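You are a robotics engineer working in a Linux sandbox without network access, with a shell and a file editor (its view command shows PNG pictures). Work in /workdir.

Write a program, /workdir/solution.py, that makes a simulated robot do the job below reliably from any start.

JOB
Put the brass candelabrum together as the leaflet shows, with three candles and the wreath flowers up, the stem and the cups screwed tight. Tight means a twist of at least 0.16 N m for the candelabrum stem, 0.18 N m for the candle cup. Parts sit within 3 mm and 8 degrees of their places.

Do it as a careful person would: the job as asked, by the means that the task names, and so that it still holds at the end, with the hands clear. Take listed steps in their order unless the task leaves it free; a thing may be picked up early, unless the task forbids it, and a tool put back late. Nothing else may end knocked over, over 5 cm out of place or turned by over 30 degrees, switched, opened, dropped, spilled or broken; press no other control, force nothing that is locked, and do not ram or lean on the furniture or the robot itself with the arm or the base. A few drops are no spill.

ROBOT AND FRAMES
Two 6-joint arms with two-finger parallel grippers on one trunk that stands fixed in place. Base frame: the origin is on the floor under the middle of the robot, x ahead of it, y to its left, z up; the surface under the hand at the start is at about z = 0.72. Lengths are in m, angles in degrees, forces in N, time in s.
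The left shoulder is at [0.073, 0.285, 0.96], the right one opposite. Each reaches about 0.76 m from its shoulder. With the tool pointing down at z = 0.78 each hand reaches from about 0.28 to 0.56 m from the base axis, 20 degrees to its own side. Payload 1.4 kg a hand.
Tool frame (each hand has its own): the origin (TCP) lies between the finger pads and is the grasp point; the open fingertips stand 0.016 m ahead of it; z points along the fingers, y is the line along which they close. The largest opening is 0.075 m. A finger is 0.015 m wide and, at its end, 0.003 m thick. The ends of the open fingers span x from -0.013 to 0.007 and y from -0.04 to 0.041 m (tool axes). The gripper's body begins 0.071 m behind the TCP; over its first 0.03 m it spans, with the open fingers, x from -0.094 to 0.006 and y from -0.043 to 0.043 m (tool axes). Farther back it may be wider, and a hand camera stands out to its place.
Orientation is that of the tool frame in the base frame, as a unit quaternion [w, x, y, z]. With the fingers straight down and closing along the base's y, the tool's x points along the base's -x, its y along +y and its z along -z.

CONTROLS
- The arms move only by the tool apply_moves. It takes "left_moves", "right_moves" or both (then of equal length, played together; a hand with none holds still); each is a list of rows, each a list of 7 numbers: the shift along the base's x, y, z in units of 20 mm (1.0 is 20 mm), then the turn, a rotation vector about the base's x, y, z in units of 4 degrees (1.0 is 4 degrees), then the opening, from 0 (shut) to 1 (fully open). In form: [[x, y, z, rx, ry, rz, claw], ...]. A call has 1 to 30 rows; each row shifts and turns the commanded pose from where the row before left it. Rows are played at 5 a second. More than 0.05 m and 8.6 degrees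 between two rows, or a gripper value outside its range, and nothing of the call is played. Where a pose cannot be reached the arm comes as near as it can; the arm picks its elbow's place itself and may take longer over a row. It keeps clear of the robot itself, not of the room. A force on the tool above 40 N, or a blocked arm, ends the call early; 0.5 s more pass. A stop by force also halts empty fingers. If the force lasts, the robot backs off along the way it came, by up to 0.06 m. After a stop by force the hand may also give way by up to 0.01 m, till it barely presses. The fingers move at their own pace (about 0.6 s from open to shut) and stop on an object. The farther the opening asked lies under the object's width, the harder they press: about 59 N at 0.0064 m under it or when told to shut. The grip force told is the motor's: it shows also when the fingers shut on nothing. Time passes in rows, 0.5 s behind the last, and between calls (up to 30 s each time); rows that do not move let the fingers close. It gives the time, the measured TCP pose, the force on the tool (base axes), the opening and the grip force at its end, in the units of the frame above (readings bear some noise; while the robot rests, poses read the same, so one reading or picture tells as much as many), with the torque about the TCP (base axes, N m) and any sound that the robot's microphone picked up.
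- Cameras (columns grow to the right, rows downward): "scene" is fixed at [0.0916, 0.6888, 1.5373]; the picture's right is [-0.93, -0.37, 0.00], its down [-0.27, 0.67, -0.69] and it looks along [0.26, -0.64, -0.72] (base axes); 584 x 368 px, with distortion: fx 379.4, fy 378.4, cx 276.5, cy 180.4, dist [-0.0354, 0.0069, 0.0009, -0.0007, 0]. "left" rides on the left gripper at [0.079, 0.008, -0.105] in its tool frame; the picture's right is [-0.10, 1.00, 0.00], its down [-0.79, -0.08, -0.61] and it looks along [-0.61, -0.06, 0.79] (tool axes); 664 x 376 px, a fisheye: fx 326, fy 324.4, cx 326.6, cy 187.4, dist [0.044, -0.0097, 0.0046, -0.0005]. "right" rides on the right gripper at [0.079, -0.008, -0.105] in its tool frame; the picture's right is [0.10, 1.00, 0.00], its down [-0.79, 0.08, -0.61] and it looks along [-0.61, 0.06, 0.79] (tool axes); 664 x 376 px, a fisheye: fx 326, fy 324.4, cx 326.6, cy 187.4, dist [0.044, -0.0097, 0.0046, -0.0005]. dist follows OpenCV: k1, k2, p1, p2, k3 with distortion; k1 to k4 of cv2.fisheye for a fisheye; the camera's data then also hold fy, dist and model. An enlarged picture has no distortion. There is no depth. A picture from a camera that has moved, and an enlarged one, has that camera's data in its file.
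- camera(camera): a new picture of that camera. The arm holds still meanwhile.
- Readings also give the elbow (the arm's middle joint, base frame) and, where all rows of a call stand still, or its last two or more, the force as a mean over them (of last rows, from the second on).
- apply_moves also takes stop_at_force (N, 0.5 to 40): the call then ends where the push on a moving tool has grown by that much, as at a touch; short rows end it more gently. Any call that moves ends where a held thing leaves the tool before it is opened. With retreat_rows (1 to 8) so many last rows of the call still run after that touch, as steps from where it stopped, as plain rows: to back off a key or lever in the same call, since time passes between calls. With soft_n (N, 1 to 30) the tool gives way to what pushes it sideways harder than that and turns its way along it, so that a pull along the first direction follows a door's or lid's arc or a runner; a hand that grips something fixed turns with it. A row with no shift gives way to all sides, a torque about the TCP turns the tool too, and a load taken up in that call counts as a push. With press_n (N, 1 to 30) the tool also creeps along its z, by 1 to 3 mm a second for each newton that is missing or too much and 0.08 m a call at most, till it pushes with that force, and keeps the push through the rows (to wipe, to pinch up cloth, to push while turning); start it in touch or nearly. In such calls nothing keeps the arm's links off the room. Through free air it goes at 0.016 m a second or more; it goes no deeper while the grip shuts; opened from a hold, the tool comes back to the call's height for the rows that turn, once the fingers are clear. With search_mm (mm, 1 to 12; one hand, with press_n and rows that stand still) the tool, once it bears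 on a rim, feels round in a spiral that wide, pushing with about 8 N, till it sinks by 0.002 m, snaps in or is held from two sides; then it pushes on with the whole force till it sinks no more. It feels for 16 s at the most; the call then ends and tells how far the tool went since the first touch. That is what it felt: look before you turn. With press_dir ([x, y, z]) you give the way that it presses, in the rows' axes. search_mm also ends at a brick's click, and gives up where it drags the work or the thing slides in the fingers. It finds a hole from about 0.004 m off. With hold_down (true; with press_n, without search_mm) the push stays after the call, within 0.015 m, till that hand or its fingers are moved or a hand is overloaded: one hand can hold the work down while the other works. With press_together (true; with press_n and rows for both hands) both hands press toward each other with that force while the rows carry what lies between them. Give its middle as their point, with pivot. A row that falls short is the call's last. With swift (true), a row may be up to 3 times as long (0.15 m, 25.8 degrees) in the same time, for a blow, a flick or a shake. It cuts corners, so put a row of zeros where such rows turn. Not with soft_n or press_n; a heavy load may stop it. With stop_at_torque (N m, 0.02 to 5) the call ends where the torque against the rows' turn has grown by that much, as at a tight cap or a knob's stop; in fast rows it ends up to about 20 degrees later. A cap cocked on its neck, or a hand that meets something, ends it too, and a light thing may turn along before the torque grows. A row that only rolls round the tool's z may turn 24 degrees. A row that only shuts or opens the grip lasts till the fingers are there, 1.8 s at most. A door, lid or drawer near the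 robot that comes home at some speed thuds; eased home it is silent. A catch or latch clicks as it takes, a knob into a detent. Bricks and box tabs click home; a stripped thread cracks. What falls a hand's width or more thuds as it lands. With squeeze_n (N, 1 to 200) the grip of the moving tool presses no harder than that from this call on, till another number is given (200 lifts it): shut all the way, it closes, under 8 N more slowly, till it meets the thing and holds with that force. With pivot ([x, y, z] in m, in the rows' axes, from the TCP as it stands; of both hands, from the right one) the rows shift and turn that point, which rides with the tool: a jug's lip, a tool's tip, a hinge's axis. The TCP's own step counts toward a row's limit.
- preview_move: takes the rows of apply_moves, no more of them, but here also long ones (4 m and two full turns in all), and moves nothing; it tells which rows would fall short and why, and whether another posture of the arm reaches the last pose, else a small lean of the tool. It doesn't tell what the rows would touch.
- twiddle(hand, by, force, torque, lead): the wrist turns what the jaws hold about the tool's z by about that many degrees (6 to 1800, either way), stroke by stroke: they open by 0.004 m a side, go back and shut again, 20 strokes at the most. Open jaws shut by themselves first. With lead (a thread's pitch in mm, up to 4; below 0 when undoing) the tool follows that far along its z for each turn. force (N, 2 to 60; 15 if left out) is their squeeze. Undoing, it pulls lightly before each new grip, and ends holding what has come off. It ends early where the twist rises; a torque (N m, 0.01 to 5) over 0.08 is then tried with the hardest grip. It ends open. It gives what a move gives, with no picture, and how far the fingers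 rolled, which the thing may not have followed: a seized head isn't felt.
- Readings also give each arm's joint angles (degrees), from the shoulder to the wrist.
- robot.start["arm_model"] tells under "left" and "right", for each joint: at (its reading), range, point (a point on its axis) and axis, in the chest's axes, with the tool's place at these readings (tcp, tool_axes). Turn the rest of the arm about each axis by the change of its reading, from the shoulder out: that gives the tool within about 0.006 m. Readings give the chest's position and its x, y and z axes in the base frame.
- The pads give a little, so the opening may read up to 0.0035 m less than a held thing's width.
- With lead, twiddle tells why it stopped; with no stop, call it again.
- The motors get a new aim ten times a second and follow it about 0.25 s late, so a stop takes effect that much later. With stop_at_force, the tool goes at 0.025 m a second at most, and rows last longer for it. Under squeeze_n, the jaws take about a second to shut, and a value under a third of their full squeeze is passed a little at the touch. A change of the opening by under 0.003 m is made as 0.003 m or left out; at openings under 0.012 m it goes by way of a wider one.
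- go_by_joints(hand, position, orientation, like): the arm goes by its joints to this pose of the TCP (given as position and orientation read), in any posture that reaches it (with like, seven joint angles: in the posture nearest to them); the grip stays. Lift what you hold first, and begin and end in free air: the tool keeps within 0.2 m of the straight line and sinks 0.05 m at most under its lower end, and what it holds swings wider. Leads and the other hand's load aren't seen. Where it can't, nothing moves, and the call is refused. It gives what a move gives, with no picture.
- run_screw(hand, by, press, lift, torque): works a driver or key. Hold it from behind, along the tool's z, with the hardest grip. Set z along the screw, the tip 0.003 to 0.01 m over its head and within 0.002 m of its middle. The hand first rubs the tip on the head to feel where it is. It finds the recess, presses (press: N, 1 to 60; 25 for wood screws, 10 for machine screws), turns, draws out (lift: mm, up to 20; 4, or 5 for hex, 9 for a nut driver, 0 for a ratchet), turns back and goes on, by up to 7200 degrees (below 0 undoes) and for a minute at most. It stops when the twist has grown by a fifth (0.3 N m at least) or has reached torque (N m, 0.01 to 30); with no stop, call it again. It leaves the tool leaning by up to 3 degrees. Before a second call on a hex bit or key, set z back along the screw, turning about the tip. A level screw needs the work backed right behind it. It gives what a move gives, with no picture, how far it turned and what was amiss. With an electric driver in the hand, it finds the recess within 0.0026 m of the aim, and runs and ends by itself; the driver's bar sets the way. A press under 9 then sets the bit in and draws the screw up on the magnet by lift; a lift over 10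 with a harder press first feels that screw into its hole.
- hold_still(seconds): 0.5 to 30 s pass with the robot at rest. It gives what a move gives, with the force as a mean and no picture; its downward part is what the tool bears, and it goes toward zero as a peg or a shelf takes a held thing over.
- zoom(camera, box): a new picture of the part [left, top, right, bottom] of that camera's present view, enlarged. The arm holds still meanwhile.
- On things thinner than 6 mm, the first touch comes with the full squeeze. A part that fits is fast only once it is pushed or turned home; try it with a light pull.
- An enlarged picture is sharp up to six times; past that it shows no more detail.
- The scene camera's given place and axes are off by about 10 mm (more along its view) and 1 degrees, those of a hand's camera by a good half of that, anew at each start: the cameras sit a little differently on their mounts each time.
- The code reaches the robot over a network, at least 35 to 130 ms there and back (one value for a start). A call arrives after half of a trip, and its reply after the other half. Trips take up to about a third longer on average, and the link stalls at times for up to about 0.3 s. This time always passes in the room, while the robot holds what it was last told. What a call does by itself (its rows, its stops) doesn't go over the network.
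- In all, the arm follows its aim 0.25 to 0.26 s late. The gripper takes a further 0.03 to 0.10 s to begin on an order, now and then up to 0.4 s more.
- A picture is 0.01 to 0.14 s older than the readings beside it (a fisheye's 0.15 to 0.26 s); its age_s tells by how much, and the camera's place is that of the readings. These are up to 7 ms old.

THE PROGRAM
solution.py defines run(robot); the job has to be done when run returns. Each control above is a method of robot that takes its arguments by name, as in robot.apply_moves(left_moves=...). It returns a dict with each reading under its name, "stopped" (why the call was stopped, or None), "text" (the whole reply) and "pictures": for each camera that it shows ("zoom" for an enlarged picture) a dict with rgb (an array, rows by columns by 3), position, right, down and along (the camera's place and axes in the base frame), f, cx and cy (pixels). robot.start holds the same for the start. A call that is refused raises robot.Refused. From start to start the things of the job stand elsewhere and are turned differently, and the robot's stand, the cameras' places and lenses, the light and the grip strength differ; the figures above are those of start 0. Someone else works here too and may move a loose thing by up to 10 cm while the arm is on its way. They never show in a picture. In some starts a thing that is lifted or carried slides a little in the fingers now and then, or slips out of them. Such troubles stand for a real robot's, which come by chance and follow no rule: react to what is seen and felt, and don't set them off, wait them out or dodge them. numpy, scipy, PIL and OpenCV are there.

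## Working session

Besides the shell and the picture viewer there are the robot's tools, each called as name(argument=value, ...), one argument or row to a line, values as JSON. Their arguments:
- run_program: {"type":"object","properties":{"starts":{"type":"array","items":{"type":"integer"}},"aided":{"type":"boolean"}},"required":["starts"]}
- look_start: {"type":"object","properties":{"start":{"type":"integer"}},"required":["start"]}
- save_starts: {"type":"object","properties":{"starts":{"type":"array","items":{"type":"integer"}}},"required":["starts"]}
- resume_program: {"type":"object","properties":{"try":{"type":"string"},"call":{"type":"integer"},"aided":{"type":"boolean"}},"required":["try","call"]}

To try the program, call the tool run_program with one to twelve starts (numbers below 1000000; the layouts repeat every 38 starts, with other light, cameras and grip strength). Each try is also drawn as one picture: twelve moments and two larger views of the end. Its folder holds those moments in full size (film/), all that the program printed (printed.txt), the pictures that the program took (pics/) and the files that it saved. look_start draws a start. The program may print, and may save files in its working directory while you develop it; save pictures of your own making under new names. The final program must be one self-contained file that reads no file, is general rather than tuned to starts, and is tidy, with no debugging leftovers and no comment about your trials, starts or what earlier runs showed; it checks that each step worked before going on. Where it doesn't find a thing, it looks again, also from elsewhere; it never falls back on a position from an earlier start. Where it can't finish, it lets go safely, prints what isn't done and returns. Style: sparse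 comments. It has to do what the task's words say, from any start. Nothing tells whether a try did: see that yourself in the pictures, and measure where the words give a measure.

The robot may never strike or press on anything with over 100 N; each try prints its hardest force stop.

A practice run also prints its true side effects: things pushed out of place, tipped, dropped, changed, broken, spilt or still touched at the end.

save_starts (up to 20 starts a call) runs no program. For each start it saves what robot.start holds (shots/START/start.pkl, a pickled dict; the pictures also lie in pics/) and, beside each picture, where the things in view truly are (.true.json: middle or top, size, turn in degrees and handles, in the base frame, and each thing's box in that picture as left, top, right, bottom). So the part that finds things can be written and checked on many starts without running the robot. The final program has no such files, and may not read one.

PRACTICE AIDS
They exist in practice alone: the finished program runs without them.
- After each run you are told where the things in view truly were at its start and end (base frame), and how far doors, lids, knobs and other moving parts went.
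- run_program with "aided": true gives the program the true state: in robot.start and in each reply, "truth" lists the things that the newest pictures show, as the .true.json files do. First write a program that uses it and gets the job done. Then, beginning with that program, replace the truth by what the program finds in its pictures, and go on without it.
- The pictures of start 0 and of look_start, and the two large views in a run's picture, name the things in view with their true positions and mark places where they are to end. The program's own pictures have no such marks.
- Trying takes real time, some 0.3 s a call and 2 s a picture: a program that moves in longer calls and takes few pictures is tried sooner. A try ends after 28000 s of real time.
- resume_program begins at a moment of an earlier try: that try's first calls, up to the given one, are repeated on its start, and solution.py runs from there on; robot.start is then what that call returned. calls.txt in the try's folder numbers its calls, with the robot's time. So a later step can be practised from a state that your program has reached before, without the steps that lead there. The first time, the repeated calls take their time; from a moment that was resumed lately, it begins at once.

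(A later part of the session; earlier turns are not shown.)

```bash
cd /workdir && sed -n 1,360p src/g_job.py
```

```text
# ---------------------------------------------------------------- the job

STEPS = [("foot", 0), ("stem", 0), ("wreath", 0), ("cross", 0), ("pan", 1), ("pan", -1), ("pan", 0),
         ("cup", 0), ("cup", 1), ("cup", -1), ("candle", 1), ("candle", -1), ("candle", 0)]
HEIGHTS = {"stem": 0.024, "wreath": 0.006, "cross": 0.097, "pan": 0.117, "cup": 0.12, "candle": 0.134}
THREEFOLD = ("pan", "cup", "candle")
SLIDE = {"stem": 0.008, "wreath": 0.008, "cross": 0.031, "pan": 0.009, "cup": 0.004, "candle": 0.022}
SHORT = {"stem": 0.004, "wreath": 0.004, "cross": 0.0, "pan": 0.002, "cup": 0.004, "candle": 0.0}
KNOBS = {"stem": (0.076, 0.026), "cup": (0.034, 0.0296)}
PITCH = 0.00125
RUN_UP = 900 * DEG


def seat(kind, stud):
    """Where a part belongs: in the frame of the foot or, on an outer stud, in that of the cross arm."""
    return X * SPAN * stud + Z * (HEIGHTS[kind] - 0.121 * abs(stud))


def upright(rot):
    return swing(rot[:, 2], Z) @ rot


class Job(Hands):
    def __init__(self, robot):
        super().__init__(robot)
        self.foot = self.site = self.hidden = self.table = None
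        self.mounted, self.done, self.stale = {}, set(), False
        self.turned = collections.defaultdict(float)

    @property
    def step(self):
        return next((step for step in STEPS if step not in self.done), None)

    # -- the room

    def outlooks(self, scatter):
        return np.clip(SURVEY + self.rng.normal(0, scatter, SURVEY.shape), LOW + 2 * DEG, HIGH - 2 * DEG)

    def explore(self):
        """Calibrates the arms and finds the things on the table."""
        for arm in self.arms:
            arm.follow(arm.sweep(PARK))
        arms = {arm.hand: arm for arm in self.arms}
        seen = {arm.hand: survey(arm, self.outlooks(min(self.setbacks, 1) * DEG)) for arm in self.arms}
        self.hidden = {hand: own_fingers(views) for hand, views in seen.items()}
        views = seen["left"] + seen["right"]
        points, *doubt = calibrate(arms, views, self.hidden)
        self.fixtures = [leaflet(points)]
        scan = Scan(views, self.hidden, doubt=0.002)
        recalibrate(arms, views, [part for part in scan.parts(COUNTS) if part.kind not in ("wreath", "pan") and not scan.propped(part)], *doubt)
        keep(views, "survey")
        self.take_in(Scan(views, self.hidden))

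    def take_in(self, scan, perched=None):
        known = [part for part in self.parts if part in (self.foot, perched, *self.mounted.values())]
        wanted = {kind: n - sum(part.kind == kind for part in known) for kind, n in COUNTS.items()}
        self.parts = known + scan.parts(wanted, known, [solid for solid in self.fixtures if solid.round])
        self.foot = next((part for part in self.parts if part.kind == "foot"), None)
        holders = scan.holders([part for part in self.parts if part not in known])
        self.fixtures += [new for new in holders if distance(np.r_[new.centre[:2], TABLE + 0.004], self.fixtures) > 0]
        if self.table is None:
            self.table = scan.table()
            self.fixtures += surroundings(self.table)
        elif self.step and self.step[0] not in ("foot", "wreath") and not self.loose(self.step[0]):
            self.parts += filter(None, [scan.heaped(self.step[0], self.parts, self.fixtures)])
        self.clutter = scan.clutter(self.parts)
        for part in filter(inverted, self.parts):
            with contextlib.suppress(Trouble):
                self.park(self.nearer(part).other)
                self.watch(self.nearer(part), ring(part.middle + Z * 0.008, Z, 0.02, 6), (30, 50), [part])
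                self.refine(self.nearer(part), part)
        log("scene", [(part.kind, np.round(part.middle, 3).tolist(), round(angle(part.axis, Z) / DEG)) for part in self.parts], self.table.p)

    def look_again(self):
        """Looks over the table from new places, and finds the candelabrum and the loose parts anew."""
        views = []
        for arm in self.arms:
            if arm.part:
                self.park(arm)
        for arm in (arm for arm in self.arms if not arm.part):
            self.park(arm.other)
            arm.grip(OPENING)
            for q in self.outlooks(3 * DEG):
                solids, skin = self.solids(arm), hand_skin(OPENING)
                if clearance(arm, q, solids, skin) > 0.02 and arm.chain.pose(q)[0][2] > TABLE + 0.13 and route(arm, q, solids, skin) is not None:
                    self.travel(arm, q, rest=2)
                    views.append(arm.look())
            self.park(arm)
        keep(views, "again")
        if len(views) < 4:
            raise Trouble("the hands find no places to look from")
        if self.foot and all(arm.part is not self.foot for arm in self.arms):
            self.find_candelabrum(Scan(views, self.hidden))
        if all(arm.part is None for arm in self.arms):
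            perched = self.perched(*self.step) if self.done and self.step else None
            screens = [piece for part in self.mounted.values() if part.kind != "wreath" for piece in part.pieces()]
            self.take_in(Scan(views, self.hidden, screens), perched)

    def perched(self, kind, stud):
        """The part that was last known over this seat, if it has stayed there; it counts as put on if it sits."""
        place = self.place_of(kind, stud)
        for part in [part for part in self.loose(kind) if norm((part.p - place)[:2]) < 0.07 and part.p[2] > place[2] - 0.02]:
            part.p, part.rot = place, upright(part.rot)
            with contextlib.suppress(Lost):
                if self.sits(self.viewer(part, stud), part, stud):
                    self.mounted[kind, stud] = part
                return part
        return None

    def loose(self, kind):
        return [part for part in self.parts if part.kind == kind and part not in self.mounted.values()]

    def find_candelabrum(self, scan):
        guesses = sorted([*scan.guesses("foot", False), *scan.guesses("wreath", False)], key=lambda pair: -pair[0])
        spins = sorted(YAWS[9:27], key=abs) if self.cross else [0.0]
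        others = [part for part in self.mounted.values() if part.kind == "wreath"]
        home, best = self.built(), (0.3, None)
        for p, spin in itertools.product([self.foot.p] + [guess.p for _, guess in guesses[:3]], spins):
            self.stand(np.r_[p[:2], TABLE], np.eye(3), turn(Z * spin) @ upright(home[-1].rot))
            built = self.built()
            score = fit(built, scan.nearest(built[0]), [self.steadiness(0.006, 0.1)], others, 0.008, 7).shares.mean()
            if score > best[0]:
                best = score, built
            if score > 0.6:
                break
        log("candelabrum", round(best[0], 2), best[1] and (best[1][0].p - home[0].p) * 1e3)
        built = best[1] or home
        self.stand(built[0].p, built[0].rot, built[-1].rot)
        self.site = Part("foot", self.foot.p)
        if best[1] is None:
            raise Lost("the candelabrum is not to be seen")

    # -- the candelabrum

    @property
    def cross(self):
        return self.mounted.get(("cross", 0))

    def base(self, stud):
        return self.cross if stud else self.foot

    def place_of(self, kind, stud=0):
        return self.base(stud).p + self.base(stud).rot @ seat(kind, stud)

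    def mouth(self, kind, stud):
        """Where a part first meets its stud or cup."""
        return self.place_of(kind, stud) + self.base(stud).axis * (SLIDE[kind] + SHORT[kind])

    def stand(self, p, rot, cross_rot=None):
        """Notes the pose of the foot and the turn of the cross arm; what is on them follows."""
        self.foot.p, self.foot.rot = p, rot
        for (kind, stud), part in self.mounted.items():
            part.p = self.place_of(kind, stud)
            part.rot = self.base(stud).rot if kind != "cross" else part.rot if cross_rot is None else cross_rot

    def built(self, without=None):
        """The foot and, once it is on, the cross arm, each as one part with the brass and wax that it bears."""
        shapes = {self.foot: [*SHAPES["foot"]], self.cross: [*SHAPES["cross"]]}
        for (kind, stud), part in self.mounted.items():
            if kind not in ("wreath", "cross") and part is not without:
                shapes[self.base(stud)] += [piece + seat(kind, stud) for piece in SHAPES[kind]]
        return [Part(base.kind, base.p, base.rot, shape) for base, shape in shapes.items() if base]

    def steadiness(self, shift, spin):
        """The covariance of the built parts; the cross arm rocks on the stem until the middle cup is tight."""
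        trunk, *crown = self.built()
        spread = spread_of(shift, min(shift, 0.002), 0.005, 1e-3)
        if not crown:
            return spread
        link = np.eye(12)
        link[6:, :6], link[6:9, 3:6] = np.eye(6), -skew(crown[0].middle - trunk.middle)
        return link @ linalg.block_diag(spread, spread_of(4e-4, 3e-4, 0.01 if ("cup", 0) in self.done else 0.035, spin)) @ link.T

    def free_candle(self, part):
        """Such a candle is looked at whole, as only its tip shows how deep it sits."""
        return part.kind == "candle" and all(arm.part is not part for arm in self.arms)

    def close_up(self, arm, part):
        if part.kind == "wreath":
            return arm.zoom(part.middle, SIZES["wreath"] + 0.015)
        if self.free_candle(part):
            return arm.zoom(part.at(0.042), 0.09)
        return arm.zoom(part.at(min(part.height / 4, 0.02)) + (self.foot.p - part.p) * [0.2, 0.2, 0], max(SIZES[part.kind] + 0.005, 0.06))

    def measure(self, arm, part, stud, views=None, doubt=1.0):
        """Finds the candelabrum and a part near it in close-ups; returns the covariance of their offset."""
        views = views or [self.close_up(hand, part) for hand in self.arms]
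        keep(views, part.kind)
        loose = leeway([1e-5 if v.hand == arm.hand else 1.3e-3 for v in views])
        wreath, held = part.kind == "wreath", arm.part is part
        built, seen = self.built(part), part.copy()
        brass = (self.foot, *self.mounted.values(), part)
        others = [other for other in self.parts if other not in brass or other.kind == "wreath"]
        spreads = [spread_of(0.003, 0.003, 0.05, 0.1 if part.kind == "cross" else 1e-3), self.steadiness(0.002 * doubt, 0.05)]
        if wreath:
            match = seek(built, views, spreads[1:], others, loose)
            for v in views:
                v.p, v.rot = v.fitted
            flowers = fit_flowers(seen, views, spread_of(0.004, 0.002, 0.04, 1) if held else spread_of(0.005, 0.001, 0.01, 1))
            shares, offset = [flowers / 8, *match.shares], np.zeros((3, 3))
        else:
            if held:
                tool = linalg.block_diag(arm.rot, arm.rot)
                spreads[0] = tool * np.square([3e-3 * doubt, 4e-4, 3e-3 * doubt, 0.015, 0.08, 0.015]) @ tool.T
            match = seek([seen, *built], views, spreads, others, loose, [0, len(built)])
            base, effect = built[abs(stud)], np.zeros((3, len(match.covariance)))
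            effect[:, :6] = np.c_[np.eye(3), -skew(seen.p - seen.middle)]
            effect[:, 6 + 6 * abs(stud):][:, :6] = -np.c_[np.eye(3), -skew(seen.p - base.middle)]
            shares, offset = match.shares, effect @ match.covariance @ effect.T
        log("  measure", part.kind, len(views), np.round(shares, 2), round(match.surprise, 1), "sd", np.round(np.sqrt(np.diag(offset)) * 1e3, 1), "hold", np.round((seen.middle - part.middle) @ arm.rot * 1e3, 1), np.round(turn_of(swing(part.axis, seen.axis)) @ arm.rot / DEG, 1), "base", np.round((built[0].at(0.1) - self.foot.at(0.1)) * 1e3, 1), self.cross and np.round(turn_of(self.cross.rot.T @ built[-1].rot) / DEG, 1))
        if max(shares[1:]) < 0.4:
            raise Lost("the candelabrum is not where it was")
        self.stand(built[0].p, built[0].rot, built[-1].rot)
        if stud:
            self.stand(self.foot.p + built[1].p - self.cross.p, self.foot.rot)
        if shares[0] < 0.35:
            return np.eye(3)
        part.p, part.rot = seen.p, seen.rot
        if held:
            arm.hold = seen.within(*arm.pose)
        return offset

    def second_view(self, arm, part, stud, weak):
        """Sets the other hand's camera to look at a seat, across the direction that is least known."""
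        skip = [self.foot, part] + [other for key, other in self.mounted.items() if key[1] == stud or key[0] == "cross"]
        if part.kind == "wreath":
            return self.watch(arm.other, self.place_of("wreath") + FLOWERS, (46, 62), skip[:2])
        heights = (0.004, 0.07, 0.09) if self.free_candle(part) else (-0.012, 0.004, 0.016)
        points = np.vstack([ring(self.mouth(part.kind, stud) + Z * h, Z, 0.016, 4) for h in heights])
        row = (self.cross or part).rot[:, 0] * (part.kind != "stem")
        before = unit(part.p - arm.other.camera()[0])

        def awkward(along):
            same = np.maximum(along @ before, 0) ** 16
            return 3 * (along @ weak) ** 2 + 0.7 * (1 - np.abs(along @ arm.rot[:, 1])) - 1.5 * along[:, 2] + 2 * (along @ row) ** 6 + 2 * same

        self.watch(arm.other, points, (10, 50), skip, awkward)

    def locate(self, arm, part, stud, within=0.0006):
        """Looks from more and more places, till it is known well enough where a part is against its seat."""
        self.stand(self.site.p, self.site.rot)
        views, weak = [self.close_up(arm, part)], unit(part.p - arm.camera()[0])
        matters = [1, 1, 0.3 if part.kind == "candle" and part is arm.part else 1]
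        for _ in range(3):
            self.second_view(arm, part, stud, weak)
            views.append(self.close_up(arm.other, part))
            variances, ways = np.linalg.eigh(self.measure(arm, part, stud, views) * np.outer(matters, matters))
            if variances[-1] < within ** 2:
                self.site.p = np.r_[(self.site.p + self.foot.at(0.1 if self.mounted else 0))[:2] / 2, (self.site.p + self.foot.p)[2] / 2]
                break
            weak = ways[:, -1] if variances[-1] < 1 else weak
        if variances[-1] > 0.003 ** 2:
            raise Lost(f"the {part.kind} is not to be seen at its place")
        return views

    def viewer(self, part, stud):
        """Sets the nearer hand to look at a seat, and returns it."""
        arm = self.nearer(part)
        self.second_view(arm.other, part, stud, np.zeros(3))
        return arm

    def sits(self, arm, part, stud, views=None):
        """Whether a part that has been let go is seen in its place, or on its thread."""
        def home():
            off = part.p - self.place_of(part.kind, stud)
            log("  sits", part.kind, off * 1e3, round(angle(part.axis, Z) / DEG, 1))
            return (norm(off[:2]) < (0.002 if part.kind == "wreath" else 0.003) and off[2] < (0.006 if part.kind in KNOBS else 0.003)
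                    and angle(part.axis, self.base(stud).axis) < 7 * DEG)

        if np.trace(self.measure(arm, part, stud, views)) < 0.001 ** 2 and home():
            return True
        self.locate(arm, part, stud, 0.0008)
        return home()

    def confirm(self, arm, kind, stud, views=None):
        """Checks that a part is still in its place; if not, its step is to be done again."""
        part = self.mounted.pop((kind, stud))
        self.done.remove((kind, stud))
        if not self.sits(arm, part, stud, views):
            raise Lost(f"the {kind} has left its place")
        self.mounted[kind, stud] = part
        self.done.add((kind, stud))

    # -- where to build

    def inward(self, p):
        """How far points lie from the table's near and right edges."""
        return (p - self.table.p) @ self.table.rot[:, :2]

    def spots(self, part, radius):
        """Free places on the table, with how free each is."""
        xs, ys = np.arange(radius + 0.015, DEPTH - radius, 0.01), np.arange(radius + 0.04, 0.85, 0.01)
        grid = self.table.p + np.stack(np.meshgrid(xs, ys, 0), -1).reshape(-1, 3) @ self.table.rot.T
        solids = self.fixtures + self.clutter + [s for other in self.parts if other is not part for s in solids_of(other)]
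        room = np.minimum(distance(grid + Z * 0.004, solids, radius + 0.04), distance(grid + Z * 0.03, solids, radius + 0.04))
        return grid[room > radius], room[room > radius] - radius

    def stud_cost(self, p):
        """How ill places suit a stud: for reach, and for what stands or lies around them."""
        small = [part for part in self.parts if part.kind in THREEFOLD]
        reach = np.array([norm((p - arm.chain.points[0])[..., :2]) for arm in self.arms])
        supplier = int(sum(part.p[1] for part in small) < 0)
        cost = np.maximum(reach.min(0) / 0.04 - 10.5, 0) ** 2 + np.maximum(reach[supplier] / 0.08 - 5.5, 0) ** 2
        cost += np.maximum(8 - p[..., 0] / 0.04, 0) ** 2 + np.maximum(3 - (DEPTH - self.inward(p)[..., 0]) / 0.04, 0) ** 2
        for part in small:
            cost += np.maximum((3.4 if part.kind == "candle" else 2.4) - norm((p - part.middle)[..., :2]) / 0.04, 0) ** 2 / 2
        return cost

    def cross_cost(self, p):
        return sum(self.stud_cost(p[..., None, :] + s * SPAN * heading(YAWS)) for s in (1, -1))

    def set_foot(self):
        """Moves the foot to where it stands level and both hands can work on it, unless it is there."""
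        foot, moved = self.foot, False
        for _ in range(6):
            arm = next((arm for arm in self.arms if arm.part), None)
            uneven = not arm and (foot.p[2] > TABLE + 0.0045 or angle(foot.axis, Z) > 1.4 * DEG)
            spots, free = self.spots(None if uneven else foot, SIZES["foot"] + 0.008)
            spots, free = np.vstack([foot.p, spots]), np.r_[0.01, free]
            reach = np.max([norm((spots - hand.chain.points[0])[:, :2]) for hand in self.arms], 0)
            cost = 2 * self.stud_cost(spots) + self.cross_cost(spots).min(1)
            cost += np.maximum(reach / 0.04 - 11, 0) ** 2 + np.maximum(1 - free / 0.025, 0)
            best = 1 + np.argsort(cost[1:])[:30]
            log("spot", uneven, np.round(spots[0], 3), round(cost[0], 1), np.round(spots[best[:1]], 3), cost[best[:1]])
            if not arm and not uneven and (moved or cost[0] < cost.min() + 1.5):
                return
            goals = spots[best].repeat(12, 0), np.tile(turn(np.outer(YAWS[::3], Z)), (len(best), 1, 1)), cost[best].repeat(12), 0.04
            if not arm:
                plan = self.plan(foot, *goals)
                if plan is None:
                    return
                if not self.pick(plan):
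                    continue
                arm = plan.arm
            self.set_down(arm, self.goal_for(arm, *goals))
            self.refine(arm, foot)
            moved, self.stale = True, self.stale or uneven
        raise Trouble("the foot could not be picked up")

    # -- fetching

    def goals(self, kind, stud):
        """The poses in which a part may be brought to its seat, their extra costs and the height it comes from."""
        rot = turn(np.outer(YAWS, Z))
        p = np.tile(self.place_of(kind, stud) + Z * SHORT[kind], (len(rot), 1))
        return p, rot, self.cross_cost(self.foot.p) if kind == "cross" else 0.0, 0.135 if kind == "wreath" else 0.02 + SLIDE[kind]

    def goal_for(self, arm, p, rot, extra, rise):
        """The best of the poses for the part as it is held; if there is none, the part is put back."""
        kind = arm.part.kind
        cost = rate(arm, *tool_for(arm.hold, p, rot), self.solids(arm, other=PARK), hand_skin(arm.clamp.release) - [0, 0, 0, 0.002], extra, rise)
        if not np.isfinite(cost.min()):
            self.put_aside(arm)
            raise Trouble(f"the {kind} can't be brought to its place as it is held")
        return Part(kind, p[cost.argmin()], rot[cost.argmin()])

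    def rests(self, part, flat, n=500):
        """Random poses of a part at rest on free places of the table, and how cramped or near the edge each is."""
```

```bash
cd /workdir && sed -n 360,710p src/g_job.py
```

```text
        """Random poses of a part at rest on free places of the table, and how cramped or near the edge each is."""
        spots, free = self.spots(part, SIZES[part.kind] + 0.008)
        if not len(spots):
            raise Trouble(f"there is no room for the {part.kind}")
        at = self.rng.integers(len(spots), size=n)
        rots = turn(np.outer(self.rng.uniform(-np.pi, np.pi, n), Z)) @ (lying(0) if flat else np.eye(3))
        places = spots[at] + flat * (Z * POSES[part.kind, flat][0] - rots[:, :, 2] * part.height / 2)
        return places, rots, 0.5 * np.maximum(1 - free[at] / 0.03, 0) ** 2 + np.maximum(1 - self.inward(spots[at]).min(1) / 0.12, 0) ** 2

    def put_aside(self, arm):
        """Lays the held part back where it came from, or else on a free place of the table."""
        part, origin = arm.part, arm.origin
        choices = [(origin.p[None], origin.rot[None], [9 if part.kind == "candle" or origin.p[2] > TABLE + 0.03 else -2])]
        choices += [self.rests(part, flat, 1500) for kind, flat in POSES if kind == part.kind != "cross"]
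        places, rots, extra = (np.concatenate(a) for a in zip(*choices))
        k = rate(arm, *tool_for(arm.hold, places, rots), self.solids(arm, other=PARK), hand_skin(arm.clamp.opening), extra).argmin()
        self.park(arm.other)
        self.withdraw(arm)
        self.set_down(arm, Part(part.kind, places[k], rots[k]))

    def restage(self, part, p, rot, extra, rise, more=()):
        """A plan to lay a part down where it can be gripped so as to bring it to one of the poses."""
        flat = (part.kind, True) in POSES and part.axis[2] < 0.5
        model = Part(part.kind, Z * (TABLE + flat * POSES[part.kind, flat][0]), lying(0) if flat else np.eye(3))
        tool_p, tool_rot, against = grasps(model)
        closing = tool_rot[:, :, 1]
        usable = np.flatnonzero((against < 1) & (np.abs(closing[:, 0]) < 0.01) & (flat | (closing[:, 1] > 0)) & (np.abs(closing[:, 2]) < 0.3))
        skin = hand_skin(GRIPS[part.kind].opening)
        found = []
        for arm, k in itertools.product(self.arms, usable):
            hold, solids = model.within(tool_p[k], tool_rot[k]), self.solids(arm, [part], PARK)
            after = against[k] + rate(arm, *tool_for(hold, p, rot), solids, skin, extra, rise).min()
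            if np.isfinite(after):
                places, rots, cramped = self.rests(part, flat)
                wide = skin + [0, 0, 0, 0.003] * (skin[:, 3:] > 0.0025)
                cost = rate(arm, *tool_for(hold, places, rots), [*solids, *more], wide, after + cramped, most=60)
                found += [(cost[j], places[j], rots[j]) for j in np.flatnonzero(np.isfinite(cost))]
        if not found:
            return None
        found.sort(key=lambda choice: choice[0])
        cost, places, rots = (np.array(a) for a in zip(*found[:250], *found[250::len(found) // 400 + 1]))
        if flat and inverted(part):
            places, rots = places + Z * 0.0156, rots @ turn(-Y * TOPPLE)
        return self.plan(part, places, rots, 1.5 * cost, rough=True)

    def make_room(self):
        """Moves the small parts that would be hard to get at once the cross arm is on."""
        crown = drum(self.foot.at(0.06), self.foot.at(0.135), SPAN + 0.027)
        for part in [part for part in self.parts if part.kind in ("pan", "cup") and norm((part.p - self.foot.p)[:2]) < 0.25]:
            if self.grip_plan(part, [crown]).cost > min(self.grip_plan(part).cost + 1.5, 9):
                plan = self.restage(part, *self.goals(part.kind, 0), [crown])
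                log("room", part.kind, part.p, plan and plan.goal.p)
                if plan and self.pick(plan):
                    self.set_down(plan.arm, plan.goal)

    def push_plan(self, part):
        """The cheapest way to push a part that no grip fits to where one does, or None."""
        leans = np.arange(-45, 46, 15) * DEG
        rot, skin = downward(*(a.ravel() for a in np.meshgrid(YAWS, leans, leans))), hand_skin(0)
        tips = skin[skin[:, 3] < 0.0025, :3] @ np.swapaxes(rot, 1, 2)
        height = TABLE + 0.004 - tips[..., 2].min(1)
        outline = np.vstack([np.linspace(*np.split(piece, 2), 9).reshape(-1, 3) for piece in part.pieces()])
        around = self.solids(self.arms[0], [part], PARK)
        plans = []
        for way, far in itertools.product(heading(YAWS[::2]), (0.03, 0.055, 0.085)):
            moved = Part(part.kind, part.p + way * far, part.rot)
            free = distance(outline + np.linspace(0, far, 8)[:, None, None] * way, around).min(1)
            before, inward = self.inward(np.array([part.middle, moved.middle]))
            if free.min() < min(free[0], 0) - 0.002 or inward.min() < 0.04 or inward[0] > max(DEPTH - 0.06, before[0]):
                continue
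            short = Part(part.kind, part.p + way * far * 0.6, part.rot)
            after = sum(min(self.grip_plan(end, solids_of(end), [part]).cost, 8) for end in (moved, short)) / 2 - 60 * free[-1]
            touch = np.c_[(part.middle + way * (((outline - part.middle) @ way).min() - 0.006) - rot @ [0.002, 0, 0.01])[:, :2], height]
            for arm in self.arms:
                cost = rate(arm, touch + way * far, rot, self.solids(arm, [part], PARK), skin, rise=0, most=2000)
                cost = rate(arm, touch + way * far / 2, rot, self.solids(arm, [part], PARK), skin, cost, rise=0, most=2000)
                cost = rate(arm, touch - way * RUN_IN, rot, self.solids(arm, other=PARK), skin, cost, rise=0.02)
                k = cost.argmin()
                plans.append(Plan(after + cost[k] / 2, arm, part, part.within(touch[k], rot[k]), rot[k], moved))
        return min((plan for plan in plans if plan.cost < np.inf), key=lambda plan: plan.cost, default=None)

    def fetch(self, kind, stud):
        """Picks up a loose part of a kind; returns the arm that holds it."""
        for attempt in range(8):
            goals = self.goals(kind, stud)
            loose = [part for part in self.loose(kind) if norm(part.p - self.place_of(kind, stud)) < 0.04] or self.loose(kind)
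            if not loose:
                raise Lost(f"no loose {kind} is to be seen")
            plans = [(plan.cost, True, plan) for part in loose if (plan := self.plan(part, *goals))]
            if kind != "cross" and (not plans or attempt == 0 and min(cost for cost, *_ in plans) > 3):
                plans += [(plan.cost + 1, False, plan) for part in loose if (plan := self.restage(part, *goals))]
            plans = plans or [(plan.cost, False, plan) for part in loose
                              if (plan := self.grip_plan(part)).cost < np.inf and self.approach(plan) is not None]
            if not plans:
                plan = next(filter(None, map(self.push_plan, loose)), None)
                if plan is None:
                    raise Trouble(f"neither hand can bring a {kind} to its place")
                log("push", kind, plan.arm.hand, plan.part.middle, plan.goal.middle, np.round(plan.rot[:, 2], 2))
                self.push(plan)
                self.look_again()
                continue
            _, direct, plan = min(plans, key=lambda choice: choice[0])
            log("plan" if direct else "restage", kind, stud, [round(plan[0], 2) for plan in plans], plan.arm.hand, plan.goal and (plan.goal.p, plan.goal.axis))
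            if self.pick(plan):
                if direct:
                    return plan.arm
                if plan.goal is None:
                    return self.hand_over(plan.arm)
                self.set_down(plan.arm, plan.goal)
        raise Trouble(f"the {kind} could not be picked up")

    # -- fitting together

    def carry(self, arm, p, **options):
        """Moves the held part, upright, in a straight line."""
        arm.move(*tool_for(arm.hold, p, upright(arm.part.rot)), **options)

    def lay_wreath(self, arm):
        """Centres the held wreath just above the foot."""
        wreath = arm.part
        self.locate(arm, wreath, 0)
        for attempt in range(16):
            aim = self.place_of("wreath") + Z * SHORT["wreath"]
            self.carry(arm, aim, step=0.004, rest=1)
            if norm((wreath.p - aim)[:2]) < 0.0007 + 5e-5 * attempt and abs(wreath.p[2] - aim[2]) < 0.0025:
                self.measure(arm, wreath, 0)
                log("  wreath", attempt, (wreath.p - self.place_of("wreath")) * 1e3)
                if norm((wreath.p - self.place_of("wreath"))[:2]) < 0.0012:
                    return

    def insert(self, arm, kind, stud):
        """Lowers the held part onto its stud or into its cup again and again; returns whether it went in."""
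        part, bias = arm.part, np.zeros(3)
        rocks = kind == "pan" and stud != 0

        def offset():
            seen = np.trace(self.measure(arm, part, stud, doubt=0.4)) < 0.003 ** 2
            return part.p - self.mouth(kind, stud) if seen else np.zeros(3)

        for attempt in range(24):
            if attempt % 6 == 0:
                views = self.locate(arm, part, stud, 0.0012 if kind == "candle" else 0.0006)
                if kind == "cup":
                    self.confirm(arm, "pan", stud, views)
            elif rocks:
                offset()
            aim = self.mouth(kind, stud) - bias
            level = self.cross.p[2] + 0.007 if rocks else aim[2]
            self.carry(arm, aim + Z * 0.003, step=0.003, rest=1)
            self.carry(arm, np.r_[aim[:2], level - (0.0095 if rocks else 0.006)], step=0.0015, rest=1, free=False)
            off = offset()
            log("  peck", np.round(bias[:2] * 1e3, 1), np.round(off * 1e3, 1), arm.force)
            bias[:2] += np.clip(off[:2], -0.003, 0.003) / min(attempt + 3, 5)
            for _ in range(3):
                if off[2] > -0.0022 or norm(off[:2]) > 0.006:
                    break
                self.carry(arm, np.r_[part.p[:2], level - SLIDE[kind]], step=0.002, rest=1, free=False, push=-2 * Z * (kind != "pan"))
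                off = offset()
                log("  down", np.round(off * 1e3, 1), arm.force)
                if off[2] < -max(0.3 * SLIDE[kind], 0.0025) and norm(off[:2]) < 0.005:
                    return True
            self.carry(arm, np.r_[part.p[:2], max(aim[2], level) + 0.007], step=0.004, rest=1)
        return False

    def stroke_for(self, kind, stud, gap):
        """The arm and the lean of its hand that turn a part farthest at a time, and both ends of the stroke."""
        p = np.tile(self.place_of(kind, stud) + Z * KNOBS[kind][0], (72, 1))
        skin = hand_skin(gap) + [0, 0, 0, 0.003]
        choices = []
        for arm, lean in itertools.product(self.arms, np.array([0, 10, 20]) * DEG):
            yaws = np.arange(-180, 180, 5) * DEG - arm.side * arm.chain.solve(p[0], downward(0))[0][0]
            solids = self.solids(arm, [self.mounted[kind, stud]], PARK)
            runs, count = ndimage.label(np.isfinite(rate(arm, p, downward(yaws, lean), solids, skin, rise=0.03)))
            for span in (yaws[runs == k + 1] for k in range(count)):
                trim = max(np.ptp(span) - 190 * DEG, 0) / 2
                if np.ptp(span) > 44 * DEG:
                    choices.append((np.ptp(span) - 1.8 * trim - 4 * lean, arm, lean, span[-1] - trim, span[0] + trim))
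        if not choices:
            raise Trouble(f"neither hand can turn the {kind}")
        return max(choices, key=lambda choice: choice[0])[1:]

    def screw(self, kind, stud):
        """Runs a part down its thread with a light grip, then turns it against its stop till it gives no more."""
        key = kind, stud
        height, width = KNOBS[kind]
        gap = width + 0.014
        arm, lean, first, last = self.stroke_for(kind, stud, gap)
        log("screw", kind, stud, arm.hand, round(first / DEG), round(last / DEG), round(lean / DEG))

        def knob():
            return self.place_of(kind, stud) + Z * (height + max(SHORT[kind] - self.turned[key] / (2 * np.pi) * PITCH, 0))

        def roll(start, end, step, press=0.0, **options):
            yaws = np.linspace(start, end, int(abs(end - start) / step) + 2)[1:]
            stopped = arm.follow(arm.solve(np.tile(knob(), (len(yaws), 1)), downward(yaws, lean))[0], push=-press * Z, **options)
            middle = (start + end) / 2
            return stopped, middle + wrap(np.arctan2(-arm.rot[1, 0], -arm.rot[0, 0]) - middle)

        def clasp(force):
            arm.grip(0, force)
            arm.wait(2)
            if abs(arm.gap - width) > 0.004:
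                del self.mounted[key], self.turned[key]
                raise Lost(f"the {kind} is not on its stud")

        self.park(arm.other)
        arm.grip(gap)
        self.travel(arm, arm.solve(knob() + Z * 0.03, downward(first, lean))[0], rest=2)
        arm.move(knob(), downward(first, lean), step=0.012, rest=1)
        press, twist = (2, 0.28) if stud else (14, 0.36)
        firm, yaw = 0, first
        while firm < (1 if self.turned[key] > RUN_UP else 3):
            if self.turned[key] > 8 * 2 * np.pi:
                del self.mounted[key], self.turned[key]
                raise Trouble(f"the {kind} turns without getting tight")
            clasp(20)
            stopped, end = roll(yaw, last, 7 * DEG, free=False, stop_at_torque=0.1)
            self.turned[key], yaw = self.turned[key] + yaw - end, end
            log("  stroke", bool(stopped), round(self.turned[key] / DEG), arm.gap, arm.torque, arm.force, np.round((arm.p - knob()) * 1e3, 1))
            for _ in range(4 if stopped else 0):
                if yaw - last < 17 * DEG:
                    arm.grip(gap)
                    _, yaw = roll(yaw, min(first, last + 70 * DEG), 7 * DEG)
                clasp(50)
                roll(yaw, yaw - 0.4 * DEG, 0.12 * DEG, press, free=False)
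                before = arm.p
                stopped, end = roll(yaw - 0.4 * DEG, yaw - 15 * DEG, DEG, press, free=False, stop_at_torque=twist)
                gain, yaw = yaw - end, end
                self.turned[key] += gain
                dragged = bool(stud) and norm((arm.p - before)[:2]) > 0.005
                log("  tighten", bool(stopped), round(gain / DEG, 1), arm.gap, arm.torque, arm.force, np.round((arm.p - before) * 1e3, 1))
                if not stopped:
                    arm.follow(arm.q, free=False)
                if dragged or gain < 5 * DEG:
                    firm += 3 if dragged else 1
                    break
            arm.grip(gap)
            if firm < (1 if self.turned[key] > RUN_UP else 3):
                _, yaw = roll(yaw, first, 7 * DEG)
        self.withdraw(arm)

    def put_on(self, kind, stud):
        """Brings a part to its seat and lets it go; returns whether it sits."""
        arm = next((arm for arm in self.arms if arm.part), None) or self.fetch(kind, stud)
        part, goals = arm.part, self.goals(kind, stud)
        self.park(arm.other)
        self.bring(arm, self.goal_for(arm, *goals), goals[-1])
        self.carry(arm, self.mouth(kind, stud) + Z * (0 if kind == "wreath" else 0.01), step=0.012, rest=1)
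        if kind in ("pan", "cup"):
            arm.grip(0, 60)
        if kind == "wreath":
            self.lay_wreath(arm)
        elif not self.insert(arm, kind, stud):
            self.put_aside(arm)
            raise Trouble(f"the {kind} does not go on")
        self.let_go(arm)
        part.p, part.rot = np.r_[part.p[:2], self.place_of(kind, stud)[2]], upright(part.rot)
        if kind not in KNOBS and not self.sits(arm, part, stud):
            return False
        self.mounted[kind, stud] = part
        self.stand(self.site.p, self.site.rot)
        return True

    def install(self, kind, stud):
        if kind == "foot":
            self.set_foot()
            self.site = Part(kind, self.foot.p)
            return
        if kind in ("stem", "cross") and (kind, stud) not in self.mounted and not any(arm.part for arm in self.arms):
            self.make_room()
        if (kind, stud) not in self.mounted and not any(self.put_on(kind, stud) for _ in range(5)):
            raise Trouble(f"the {kind} does not come to sit in its place")
        if kind in KNOBS:
            self.screw(kind, stud)

    # -- the whole

    def inspect(self):
        for stud in (1, -1, 0):
            self.confirm(self.viewer(self.mounted["candle", stud], stud), "candle", stud)

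    def recover(self):
        """Gets both hands clear after a setback."""
        for arm in self.arms:
            arm.resync()
            with contextlib.suppress(Lost):
                arm.wait()
            if not arm.part and not arm.opening:
                arm.grip(arm.gap + 0.014)
            if clearance(arm, arm.q, self.solids(arm), hand_skin(arm.gap, arm.hold)) < 0.015:
                self.withdraw(arm)

    def advance(self):
        """Does the next step; returns whether the candelabrum is finished and checked."""
        if self.table is None:
            self.explore()
            self.stale = len(self.parts) < len(STEPS)
        for arm in self.arms:
            if arm.part and (arm.part.kind != self.step[0] or self.setbacks > 1):
                self.put_aside(arm)
        if self.stale:
            self.look_again()
        self.stale, step = False, self.step
        if self.foot is None:
            raise Lost("the foot is not to be seen")
        if step is None:
            self.inspect()
            return True
        self.install(*step)
        self.done.add(step)
        log("== done", step)
        return False

    def work(self):
        """Goes through the steps; after a setback the hands get clear and look anew."""
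        for _ in range(len(STEPS) + 20):
            try:
                if self.setbacks:
                    self.recover()
                if self.advance():
                    return
                self.setbacks = 0
            except Exception as trouble:
                log("!! setback", self.step, trouble)
                self.stale, self.setbacks = True, self.setbacks + 1
                if self.setbacks > 4:
                    raise Trouble(trouble) from trouble
        raise Trouble("there were too many setbacks")

    def finish(self):
        """Puts back what is still held and takes the hands clear."""
        for arm in self.arms * 3:
                if arm.part or np.abs(arm.q - PARK).max() > 5 * DEG:
                    self.recover()
                    if arm.part:
                        self.put_aside(arm)
                    self.park(arm)


def run(robot):
    job = Job(robot)
    try:
        job.work()
    except Trouble as trouble:
        print(f"Stopped: {trouble}.")
    job.finish()
    left = [kind for kind, stud in STEPS if (kind, stud) not in job.done]
    print("Not done: " + ", ".join(left) + "." if left else "The candelabrum is put together.")
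```

```bash
cd /workdir && cat /tmp/ev.txt | cut -c1-200 | head -70; cat dev/dry.py | head -120
```

```text
060_start1 829 left [175. 122. 961.] [ 81. -44. 147.  39. 130.  32.] row 3 (row 3: the arm would meet the robot's body; short by 0.014 m and 3.0 degrees)
060_start1 838 left [177. 126. 959.] [ 80. -44. 147.  40. 130.  32.] row 1 (row 1: the arm would meet the robot's body; short by 0.008 m and 2.0 degrees)
060_start5 776 left [165. 165. 960.] [ 96. -22. 136.  68. 144.  59.] row 5 (row 5: the arm would meet the robot's body; short by 0.008 m and 2.0 degrees)
061_start14 725 left [ 229.  283. 1005.] [ 26. -54. 136.  56. 114.   5.] row 10 (row 10: the arm would meet the robot's body; short by 0.007 m and 3.0 degrees)
061_start9 196 right [ 179. -112.  959.] [ 91. -34. 147.  33. 139.   9.] row 4 (row 4: the arm would meet the robot's body; short by 0.004 m and 1.0 degrees)
061_start9 198 right [ 179. -113.  960.] [ 91. -34. 147.  33. 139.   9.] row 1 (row 1: the arm would meet the robot's body; short by 0.011 m and 3.0 degrees)
063_start10 426 left [246. 254. 960.] [ 35. -31. 136.  57. 119.  15.] row 10 (row 10: the arm would meet the robot's body; short by 0.003 m and 1.0 degrees)
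063_start10 428 left [246. 252. 960.] [ 36. -31. 136.  56. 120.  16.] row 1 (row 1: the arm would meet the robot's body; short by 0.008 m and 2.0 degrees)
063_start10 430 left [246. 252. 960.] [ 36. -31. 136.  56. 120.  16.] row 1 (row 1: the arm would meet the robot's body; short by 0.006 m and 3.0 degrees)
063_start10 845 left [214. 123. 977.] [ 75. -43. 148.  31. 133.  18.] row 4 (row 4: the arm would meet the robot's body; short by 0.01 m and 2.0 degrees)
063_start10 854 left [215. 125. 977.] [ 74. -43. 148.  31. 133.  17.] row 1 (row 1: the arm would meet the robot's body; short by 0.01 m and 2.0 degrees)
063_start10 932 left [232. 317. 964.] [-31. -31. 134.  63.  64.  -1.] row 6 (row 6: the arm would meet the robot's body; short by 0.01 m and 3.0 degrees)
063_start2 222 right [ 199. -275.  986.] [ 38. -55. 137.  63. 111.  -4.] row 13 (row 13: the arm would meet the robot's body; short by 0.007 m and 4.0 degrees)
063_start2 241 right [ 145. -244.  949.] [ 44. -52. 140.  74. 107.  52.] row 5 (row 5: the arm would meet the robot's body; short by 0.017 m and 3.0 degrees)
063_start3 955 left [205. 295. 995.] [ 21. -53. 135.  63. 109.  14.] row 8 (row 8: the arm would meet the robot's body; short by 0.004 m and 2.0 degrees)
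063_start3 957 left [205. 294. 994.] [ 22. -53. 135.  63. 110.  15.] row 1 (row 1: the arm would meet the robot's body; short by 0.012 m and 2.0 degrees)
063_start3 959 left [205. 294. 994.] [ 22. -53. 135.  63. 110.  15.] row 1 (row 1: the arm would meet the robot's body; short by 0.012 m and 3.0 degrees)
063_start4 308 right [ 210. -301. 1011.] [ 31. -56. 134.  62. 124.  20.] row 10 (row 10: the arm would meet the robot's body; short by 0.005 m and 4.0 degrees)
063_start8 1183 left [ 176.  265. 1006.] [ 54. -61. 134.  71. 123.  34.] row 11 (row 11: the arm would meet the robot's body; short by 0.005 m and 3.0 degrees)
064_start55 482 right [ 214. -302. 1018.] [ 26. -57. 134.  62. 116.   7.] row 10 (row 10: the arm would meet the robot's body; short by 0.004 m and 3.0 degrees)
064_start55 559 right [ 177. -237.  958.] [ 47. -41. 136.  69. 112.  30.] row 7 (row 7: the arm would meet the robot's body; short by 0.011 m and 2.0 degrees)
064_start56 304 right [ 174. -287.  992.] [ 35. -55. 133.  71. 118.  23.] row 9 (row 9: the arm would meet the robot's body; short by 0.006 m and 4.0 degrees)
064_start56 306 right [ 174. -286.  992.] [ 35. -55. 133.  71. 118.  23.] row 1 (row 1: the arm would meet the robot's body; short by 0.008 m and 3.0 degrees)
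064_start57 286 right [ 191. -301.  984.] [ 23. -49. 134.  68. 109.  14.] row 10 (row 10: the arm would meet the robot's body; short by 0.008 m and 3.0 degrees)
064_start57 457 left [ 227.  227. 1007.] [ 28. -59. 140.  51.  93.  -9.] row 18 (row 18: the arm would meet the robot's body; short by 0.01 m and 2.0 degrees)
064_start57 497 right [ 224. -227.  961.] [ 40. -41. 139.  52. 111.  21.] row 9 (row 9: the arm would meet the robot's body; short by 0.007 m and 2.0 degrees)
067_start22 536 left [255. 278. 938.] [ -1. -37. 142.  42.  83.   9.] row 6 (row 6: the arm would meet the robot's body; short by 0.011 m and 2.0 degrees)
067_start22 540 left [232. 275. 871.] [-21.  -3. 140.  45.  57.  -7.] row 7 (row 7: the arm would meet the robot's body; short by 0.004 m and 3.0 degrees)
067_start22 699 left [261. 220. 969.] [-19. -34. 149.  31.  34.   7.] row 6 (row 6: the arm would meet the robot's body; short by 0.001 m and 3.0 degrees)
067_start23 194 right [ 250. -248.  962.] [ 17. -44. 141.  43.  91.   2.] row 9 (row 9: the arm would meet the robot's body; short by 0.008 m and 2.0 degrees)
067_start23 227 left [ 217.  273. 1003.] [ 25. -55. 136.  59. 110.  17.] row 9 (row 9: the arm would meet the robot's body; short by 0.007 m and 3.0 degrees)
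067_start24 658 left [226. 304. 943.] [-30. -21. 134.  61.  56. -14.] row 7 (row 7: the arm would meet the robot's body; short by 0.005 m and 2.0 degrees)
067_start24 710 left [196. 214. 995.] [ 64. -59. 141.  57. 128.  43.] row 12 (row 12: the arm would meet the robot's body; short by 0.007 m and 3.0 degrees)
067_start26 268 right [ 174. -294. 1018.] [ 56. -62. 132.  78. 131.  30.] row 12 (row 12: the arm would meet the robot's body; short by 0.001 m and 3.0 degrees)
067_start27 615 left [236. 317. 932.] [-32. -20. 136.  56.  58.  -5.] row 7 (row 7: the arm would meet the robot's body; short by 0.01 m and 4.0 degrees)
068_start29 773 left [ 206.  194. 1017.] [ 56. -59. 139.  50. 117.  18.] row 14 (row 14: the arm would meet the robot's body; short by 0.016 m and 3.0 degrees)
068_start30 241 right [ 193. -250.  979.] [ 49. -43. 134.  73. 126.  37.] row 9 (row 9: the arm would meet the robot's body; short by 0.004 m and 2.0 degrees)
068_start30 585 left [192. 290. 980.] [ 35. -44. 133.  72. 119.  25.] row 8 (row 8: the arm would meet the robot's body; short by 0.007 m and 4.0 degrees)
068_start30 640 left [225. 266. 962.] [ 43. -30. 134.  63. 125.  19.] row 11 (row 11: the arm would meet the robot's body; short by 0.008 m and 4.0 degrees)
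068_start30 655 left [225. 265. 962.] [ 43. -30. 134.  63. 125.  19.] row 1 (row 1: the arm would meet the robot's body; short by 0.012 m and 3.0 degrees)
068_start31 427 right [ 201. -176.  952.] [ 50. -58. 151.  45. 109.  37.] row 6 (row 6: the arm would meet the robot's body; short by 0.005 m and 0.0 degrees)
068_start31 844 left [211. 297. 970.] [-24. -35. 133.  68.  61. -22.] row 8 (row 8: the arm would meet the robot's body; short by 0.01 m and 4.0 degrees)
068_start32 274 right [ 252. -243.  941.] [ 22. -50. 150.  37. 102.  27.] row 14 (row 14: the arm would meet the robot's body; short by 0.001 m and 5.0 degrees)
068_start32 275 right [ 252. -243.  941.] [ 22. -50. 150.  37. 102.  27.] row 1 (row 1: the arm would meet the robot's body; short by 0.007 m and 3.0 degrees)
068_start33 264 right [ 233. -136.  943.] [ 47. -45. 152.  26. 100.   6.] row 4 (row 4: the arm would meet the robot's body; short by 0.003 m and 0.0 degrees)
069_start34 282 left [170. 262. 953.] [ 48. -59. 144.  70. 121.  50.] row 8 (row 8: the arm would meet the robot's body; short by 0.003 m and 1.0 degrees)
069_start34 284 left [159. 263. 955.] [ 41. -53. 140.  71. 111.  35.] row 5 (row 5: the arm would meet the robot's body; short by 0.002 m and 5.0 degrees)
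069_start34 572 left [250. 237. 952.] [-24. -15. 139.  53.  35.  -2.] row 21 (row 21: the arm would meet the robot's body; short by 0.003 m and 4.0 degrees)
069_start34 630 left [220. 198. 989.] [ 61. -63. 150.  42. 132.  37.] row 5 (row 5: the arm would meet the robot's body; short by 0.006 m and 1.0 degrees)
069_start36 636 left [256. 232. 976.] [ 35. -45. 142.  42. 112.  14.] row 10 (row 10: the arm would meet the robot's body; short by 0.017 m and 5.0 degrees)
069_start36 650 left [256. 232. 976.] [ 35. -45. 142.  42. 112.  14.] row 1 (row 1: the arm would meet the robot's body; short by 0.01 m and 3.0 degrees)
069_start36 653 left [256. 232. 976.] [ 35. -45. 142.  42. 112.  14.] row 1 (row 1: the arm would meet the robot's body; short by 0.009 m and 3.0 degrees)
069_start36 656 left [256. 232. 976.] [ 35. -45. 142.  42. 112.  14.] row 1 (row 1: the arm would meet the robot's body; short by 0.008 m and 2.0 degrees)
069_start40 302 right [ 230. -243.  950.] [-25. -21. 139.  63.  31. -47.] row 7 (row 7: the arm would meet the robot's body; short by 0.011 m and 3.0 degrees)
069_start40 698 left [199. 287. 979.] [ 26. -46. 134.  65. 115.  18.] row 7 (row 7: the arm would meet the robot's body; short by 0.006 m and 2.0 degrees)
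069_start42 248 right [ 227. -204.  955.] [ 39. -57. 149.  39. 109.  29.] row 9 (row 9: the arm would meet the robot's body; short by 0.002 m and 4.0 degrees)
069_start42 675 left [263. 256. 923.] [-20. -20. 142.  41.  49.  -0.] row 9 (row 9: the arm would meet the robot's body; short by 0.011 m and 3.0 degrees)
071_start32 201 right [ 202. -282.  970.] [ 11. -44. 135.  63.  94.   6.] row 8 (row 8: the arm would meet the robot's body; short by 0.009 m and 3.0 degrees)
071_start35 236 right [ 193. -280.  973.] [ 19. -47. 135.  69. 107.  22.] row 6 (row 6: the arm would meet the robot's body; short by 0.011 m and 3.0 degrees)
071_start35 271 right [ 226. -200. 1017.] [  5. -54. 139.  49.  60.  -9.] row 5 (row 5: the arm would meet the robot's body; short by 0.007 m and 2.0 degrees)
071_start35 324 right [ 240. -163.  929.] [ 17. -44. 155.  26.  71.  21.] row 6 (row 6: the arm would meet the robot's body; short by 0.006 m and 0.0 degrees)
071_start35 340 right [ 239. -167.  923.] [ 16. -43. 155.  27.  71.  20.] row 1 (row 1: the arm would meet the robot's body; short by 0.004 m and 2.0 degrees)
071_start35 342 right [ 239. -167.  923.] [ 16. -43. 155.  27.  71.  20.] row 1 (row 1: the arm would meet the robot's body; short by 0.01 m and 3.0 degrees)
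071_start35 343 right [ 239. -167.  923.] [ 16. -43. 155.  27.  71.  20.] row 1 (row 1: the arm would meet the robot's body; short by 0.005 m and 2.0 degrees)
071_start35 346 right [ 237. -167.  922.] [ 16. -43. 155.  27.  71.  20.] row 1 (row 1: the arm would meet the robot's body; short by 0.015 m and 3.0 degrees)
071_start55 331 right [ 212. -196.  929.] [ 29. -38. 143.  47.  80. -16.] row 13 (row 13: the arm would meet the robot's body; short by 0.007 m and 6.0 degrees)
071_start57 367 right [ 163. -294.  979.] [ 47. -54. 137.  80. 124.  46.] row 12 (row 12: the arm would meet the robot's body; short by 0.005 m and 4.0 degrees)
071_start57 384 right [ 201. -217.  954.] [-16. -26. 141.  69.  30. -61.] row 12 (row 12: the arm would meet the robot's body; short by 0.009 m and 1.0 degrees)
071_start57 568 right [ 201. -195.  930.] [ 26. -46. 147.  45.  82.  24.] row 4 (row 4: the arm would meet the robot's body; short by 0.008 m and 4.0 degrees)
071_start57 582 right [ 200. -195.  930.] [ 26. -46. 148.  45.  82.  23.] row 1 (row 1: the arm would meet the robot's body; short by 0.006 m and 3.0 degrees)
import sys;ARGS=sys.argv[1:]
exec(open('/workdir/dev/lib.py').read());exec(open('/workdir/dev/ykit.py').read())
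import time,traceback;sys.path.insert(0,'/workdir/dev');import lay
LINES=[]
def log(*w): LINES.append(' '.join(map(str,w)))
class Refused(Exception): pass
class FR:
    Refused=Refused
    def __init__(s,n): s.start=pickle.load(open(f'/workdir/shots/{n}/start.pkl','rb'))
ST=collections.Counter()
def follow(s,path,rest=0,free=True,push=(0,0,0),**o):
    path=np.atleast_2d(path);ST['rows']+=len(path)+rest+3;ST['calls']+=1
    if np.minimum(path-LOW,HIGH-path).min()<-2*DEG: log('LIMIT',np.round(path[-1]/DEG))
    stop=None
    if 'stop_at_torque' in o:
        if o['stop_at_torque']>.2 or JOB.turned[JOB.key]>950*DEG: path=path[:1];stop='torque'
    s.motor=path[-1].copy();s.slack=np.zeros(6)
    if s.part: s.part.place(s.hold,*s.pose)
    return stop
def grip(s,opening,force=None):
    s.opening=float(np.clip(opening,0,OPENING));ST['rows']+=6;ST['calls']+=1
    s.gap=s.opening or JOB.width
Arm.follow=follow;Arm.grip=grip;Arm.wait=lambda s,rows=2:ST.update(rows=rows+3,calls=1);Arm.zoom=lambda *a:None
class Dry(Job):
    def explore(s):
        T=lay.truth(s.n);s.parts,_=from_truth(T)
        for a in s.arms: a.follow(PARK)
        names={t['name']:t for t in T};s.foot=next(p for p in s.parts if p.kind=='foot')
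        for p in s.parts:
            if p.axis[2]<.5: p.p[2]=TABLE+.0145
            if p.kind=='cross': s.fixtures+=[box([*p.p[:2],.726],[.07,.04,.006],p.rot),drum(p.at(-.06),p.at(.016),.012)]
        for k,h in(('candle block',.026),('drip pan board',.008)):
            if k in names:
                t=names[k];s.fixtures.append(box([*t['centre'][:2],TABLE+h/2],[t['size'][0]/2,t['size'][1]/2,h/2],turn(Z*t['yaw']*DEG)))
                if h<.01: s.fixtures+=[box(np.array(t['centre'])+k*.085*heading(np.array(t['yaw']*DEG)),[.006,.006,.013]) for k in(-1,0,1)]
            else: log('no',k)
        if 'drip pan board' in names:
            b=names['drip pan board'];bc=np.array(b['centre']);bx=heading(np.array(b['yaw']*DEG))
            for t in T:
                if t['name']=='drip pan' and t['tilt']>2:
                    p=min(s.parts,key=lambda p:norm(p.middle-t['centre']));d=np.array(t['centre'])-bc;d[2]=0;near=bx*np.clip(d@bx,-.085,.085);out=unit(d-near)
                    p.rot=turn(np.cross(Z,out)*t['tilt']*DEG);p.p=np.array(t['centre'])-p.axis*.0055
        places=np.array([p.middle for p in s.parts])
        sh=np.round((names['drip pan board']['centre'][0]-.31)/.05)*.05 if 'drip pan board' in names else np.ceil((places[:,0].max()-.545)/.05)*.05
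        s.edge=.167+max(sh,0);s.table=Table(np.array([s.edge,min(names['cross arm']['centre'][1]-.84,places[:,1].min()-.03),TABLE]),np.eye(3))
        s.fixtures+=surroundings(s.table)+[box((s.edge+.405+.095,s.table.p[1]+.72,.85),(.007,.25,.165),turn(Y*30*DEG))]
        log('have',collections.Counter(p.kind for p in s.parts),s.edge)
        for k,n in COUNTS.items():
            m=n-sum(p.kind==k for p in s.parts)
            for st in [st for st in STEPS if st[0]==k][::-1][:m]: s.done.add(st)
    def look_again(s):
        if s.setbacks>1: s.setbacks=9;raise Trouble('x')
    def refine(s,arm,part): s.width=grip_of(part).width
    def check_hold(s,arm): pass
    def measure(s,arm,part,stud,views=None,doubt=1):
        if arm.part is not part: part.p=s.place_of(part.kind,stud);part.rot=swing(part.axis,Z)@part.rot
        return np.eye(3)*1e-8
    def screw(s,kind,stud): s.width=KNOBS[kind][1];return Job.screw(s,kind,stud)
    def install(s,*key):
        s.key=key;t=time.time()
        try: return Job.install(s,*key)
        finally: log('   time',round(time.time()-t,1))
def plan_pic(job,title=''):
    im=np.full(GRID.shape[:2]+(3,),255,np.uint8)
    for h,col in((.003,(200,200,255)),(.02,(120,120,255)),(.08,(255,0,0))):
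        m=distance(GRID+Z*h,job.fixtures+job.clutter)<0;im[m&~ndimage.binary_erosion(m)]=col
    for p in job.parts:
        m=footprint(p.pieces());im[m&~ndimage.binary_erosion(m)]=(0,0,0) if p in job.mounted.values() else (0,160,0)
        if p.kind=='cup' and lies(p): im[footprint(p.pieces()[-1:])]=(255,0,255)
    im[int((job.edge-.11)/CELL)]=0
    for a in job.arms: im[np.abs(norm((GRID-a.chain.points[0])[...,:2])-.48)<.001]=(200,200,200)
    im=np.ascontiguousarray(im[:290,20:-50][::-1,::-1]);cv2.putText(im,title,(5,20),0,.6,(0,0,0));return im
for n in map(int,ARGS[1:] if __name__=='__main__' else []):
    LINES.clear();ST.clear();JOB=Dry(FR(n));JOB.n=n;t=time.time();err=''
    try: JOB.explore();JOB.work();JOB.finish()
    except Trouble as e: err='STOP '+str(e)
    except Exception: err=traceback.format_exc()
    os.makedirs('/tmp/dry',exist_ok=True);cv2.imwrite(f'/tmp/dry/{n}.png',plan_pic(JOB,f'{n} {JOB.key}'));open(f'/tmp/dry/{n}.txt','w').write('\n'.join(LINES)+'\n')
    if ARGS[0]=='v': print('\n'.join(l for l in LINES if not any(k in l for k in('stroke','peck','down','gap','tighten','sits','wreath '))))
    print(n,'done',len(JOB.done),round(time.time()-t),'s',dict(ST),'moved' if any(l.startswith('pick foot') for l in LINES) else '',np.round(JOB.foot.p[:2],2),'restage',[l.split()[1] for l in LINES if l.startswith('restage')],'room',[l.split()[1]+('X' if 'None' in l else '') for l in LINES if l.startswith('room')],'watch',sum('watch' in l for l in LINES),sorted({l[11:] for l in LINES if l[:2] in('!!','LI')}),err if 'Trace' in err else '',flush=True)
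```

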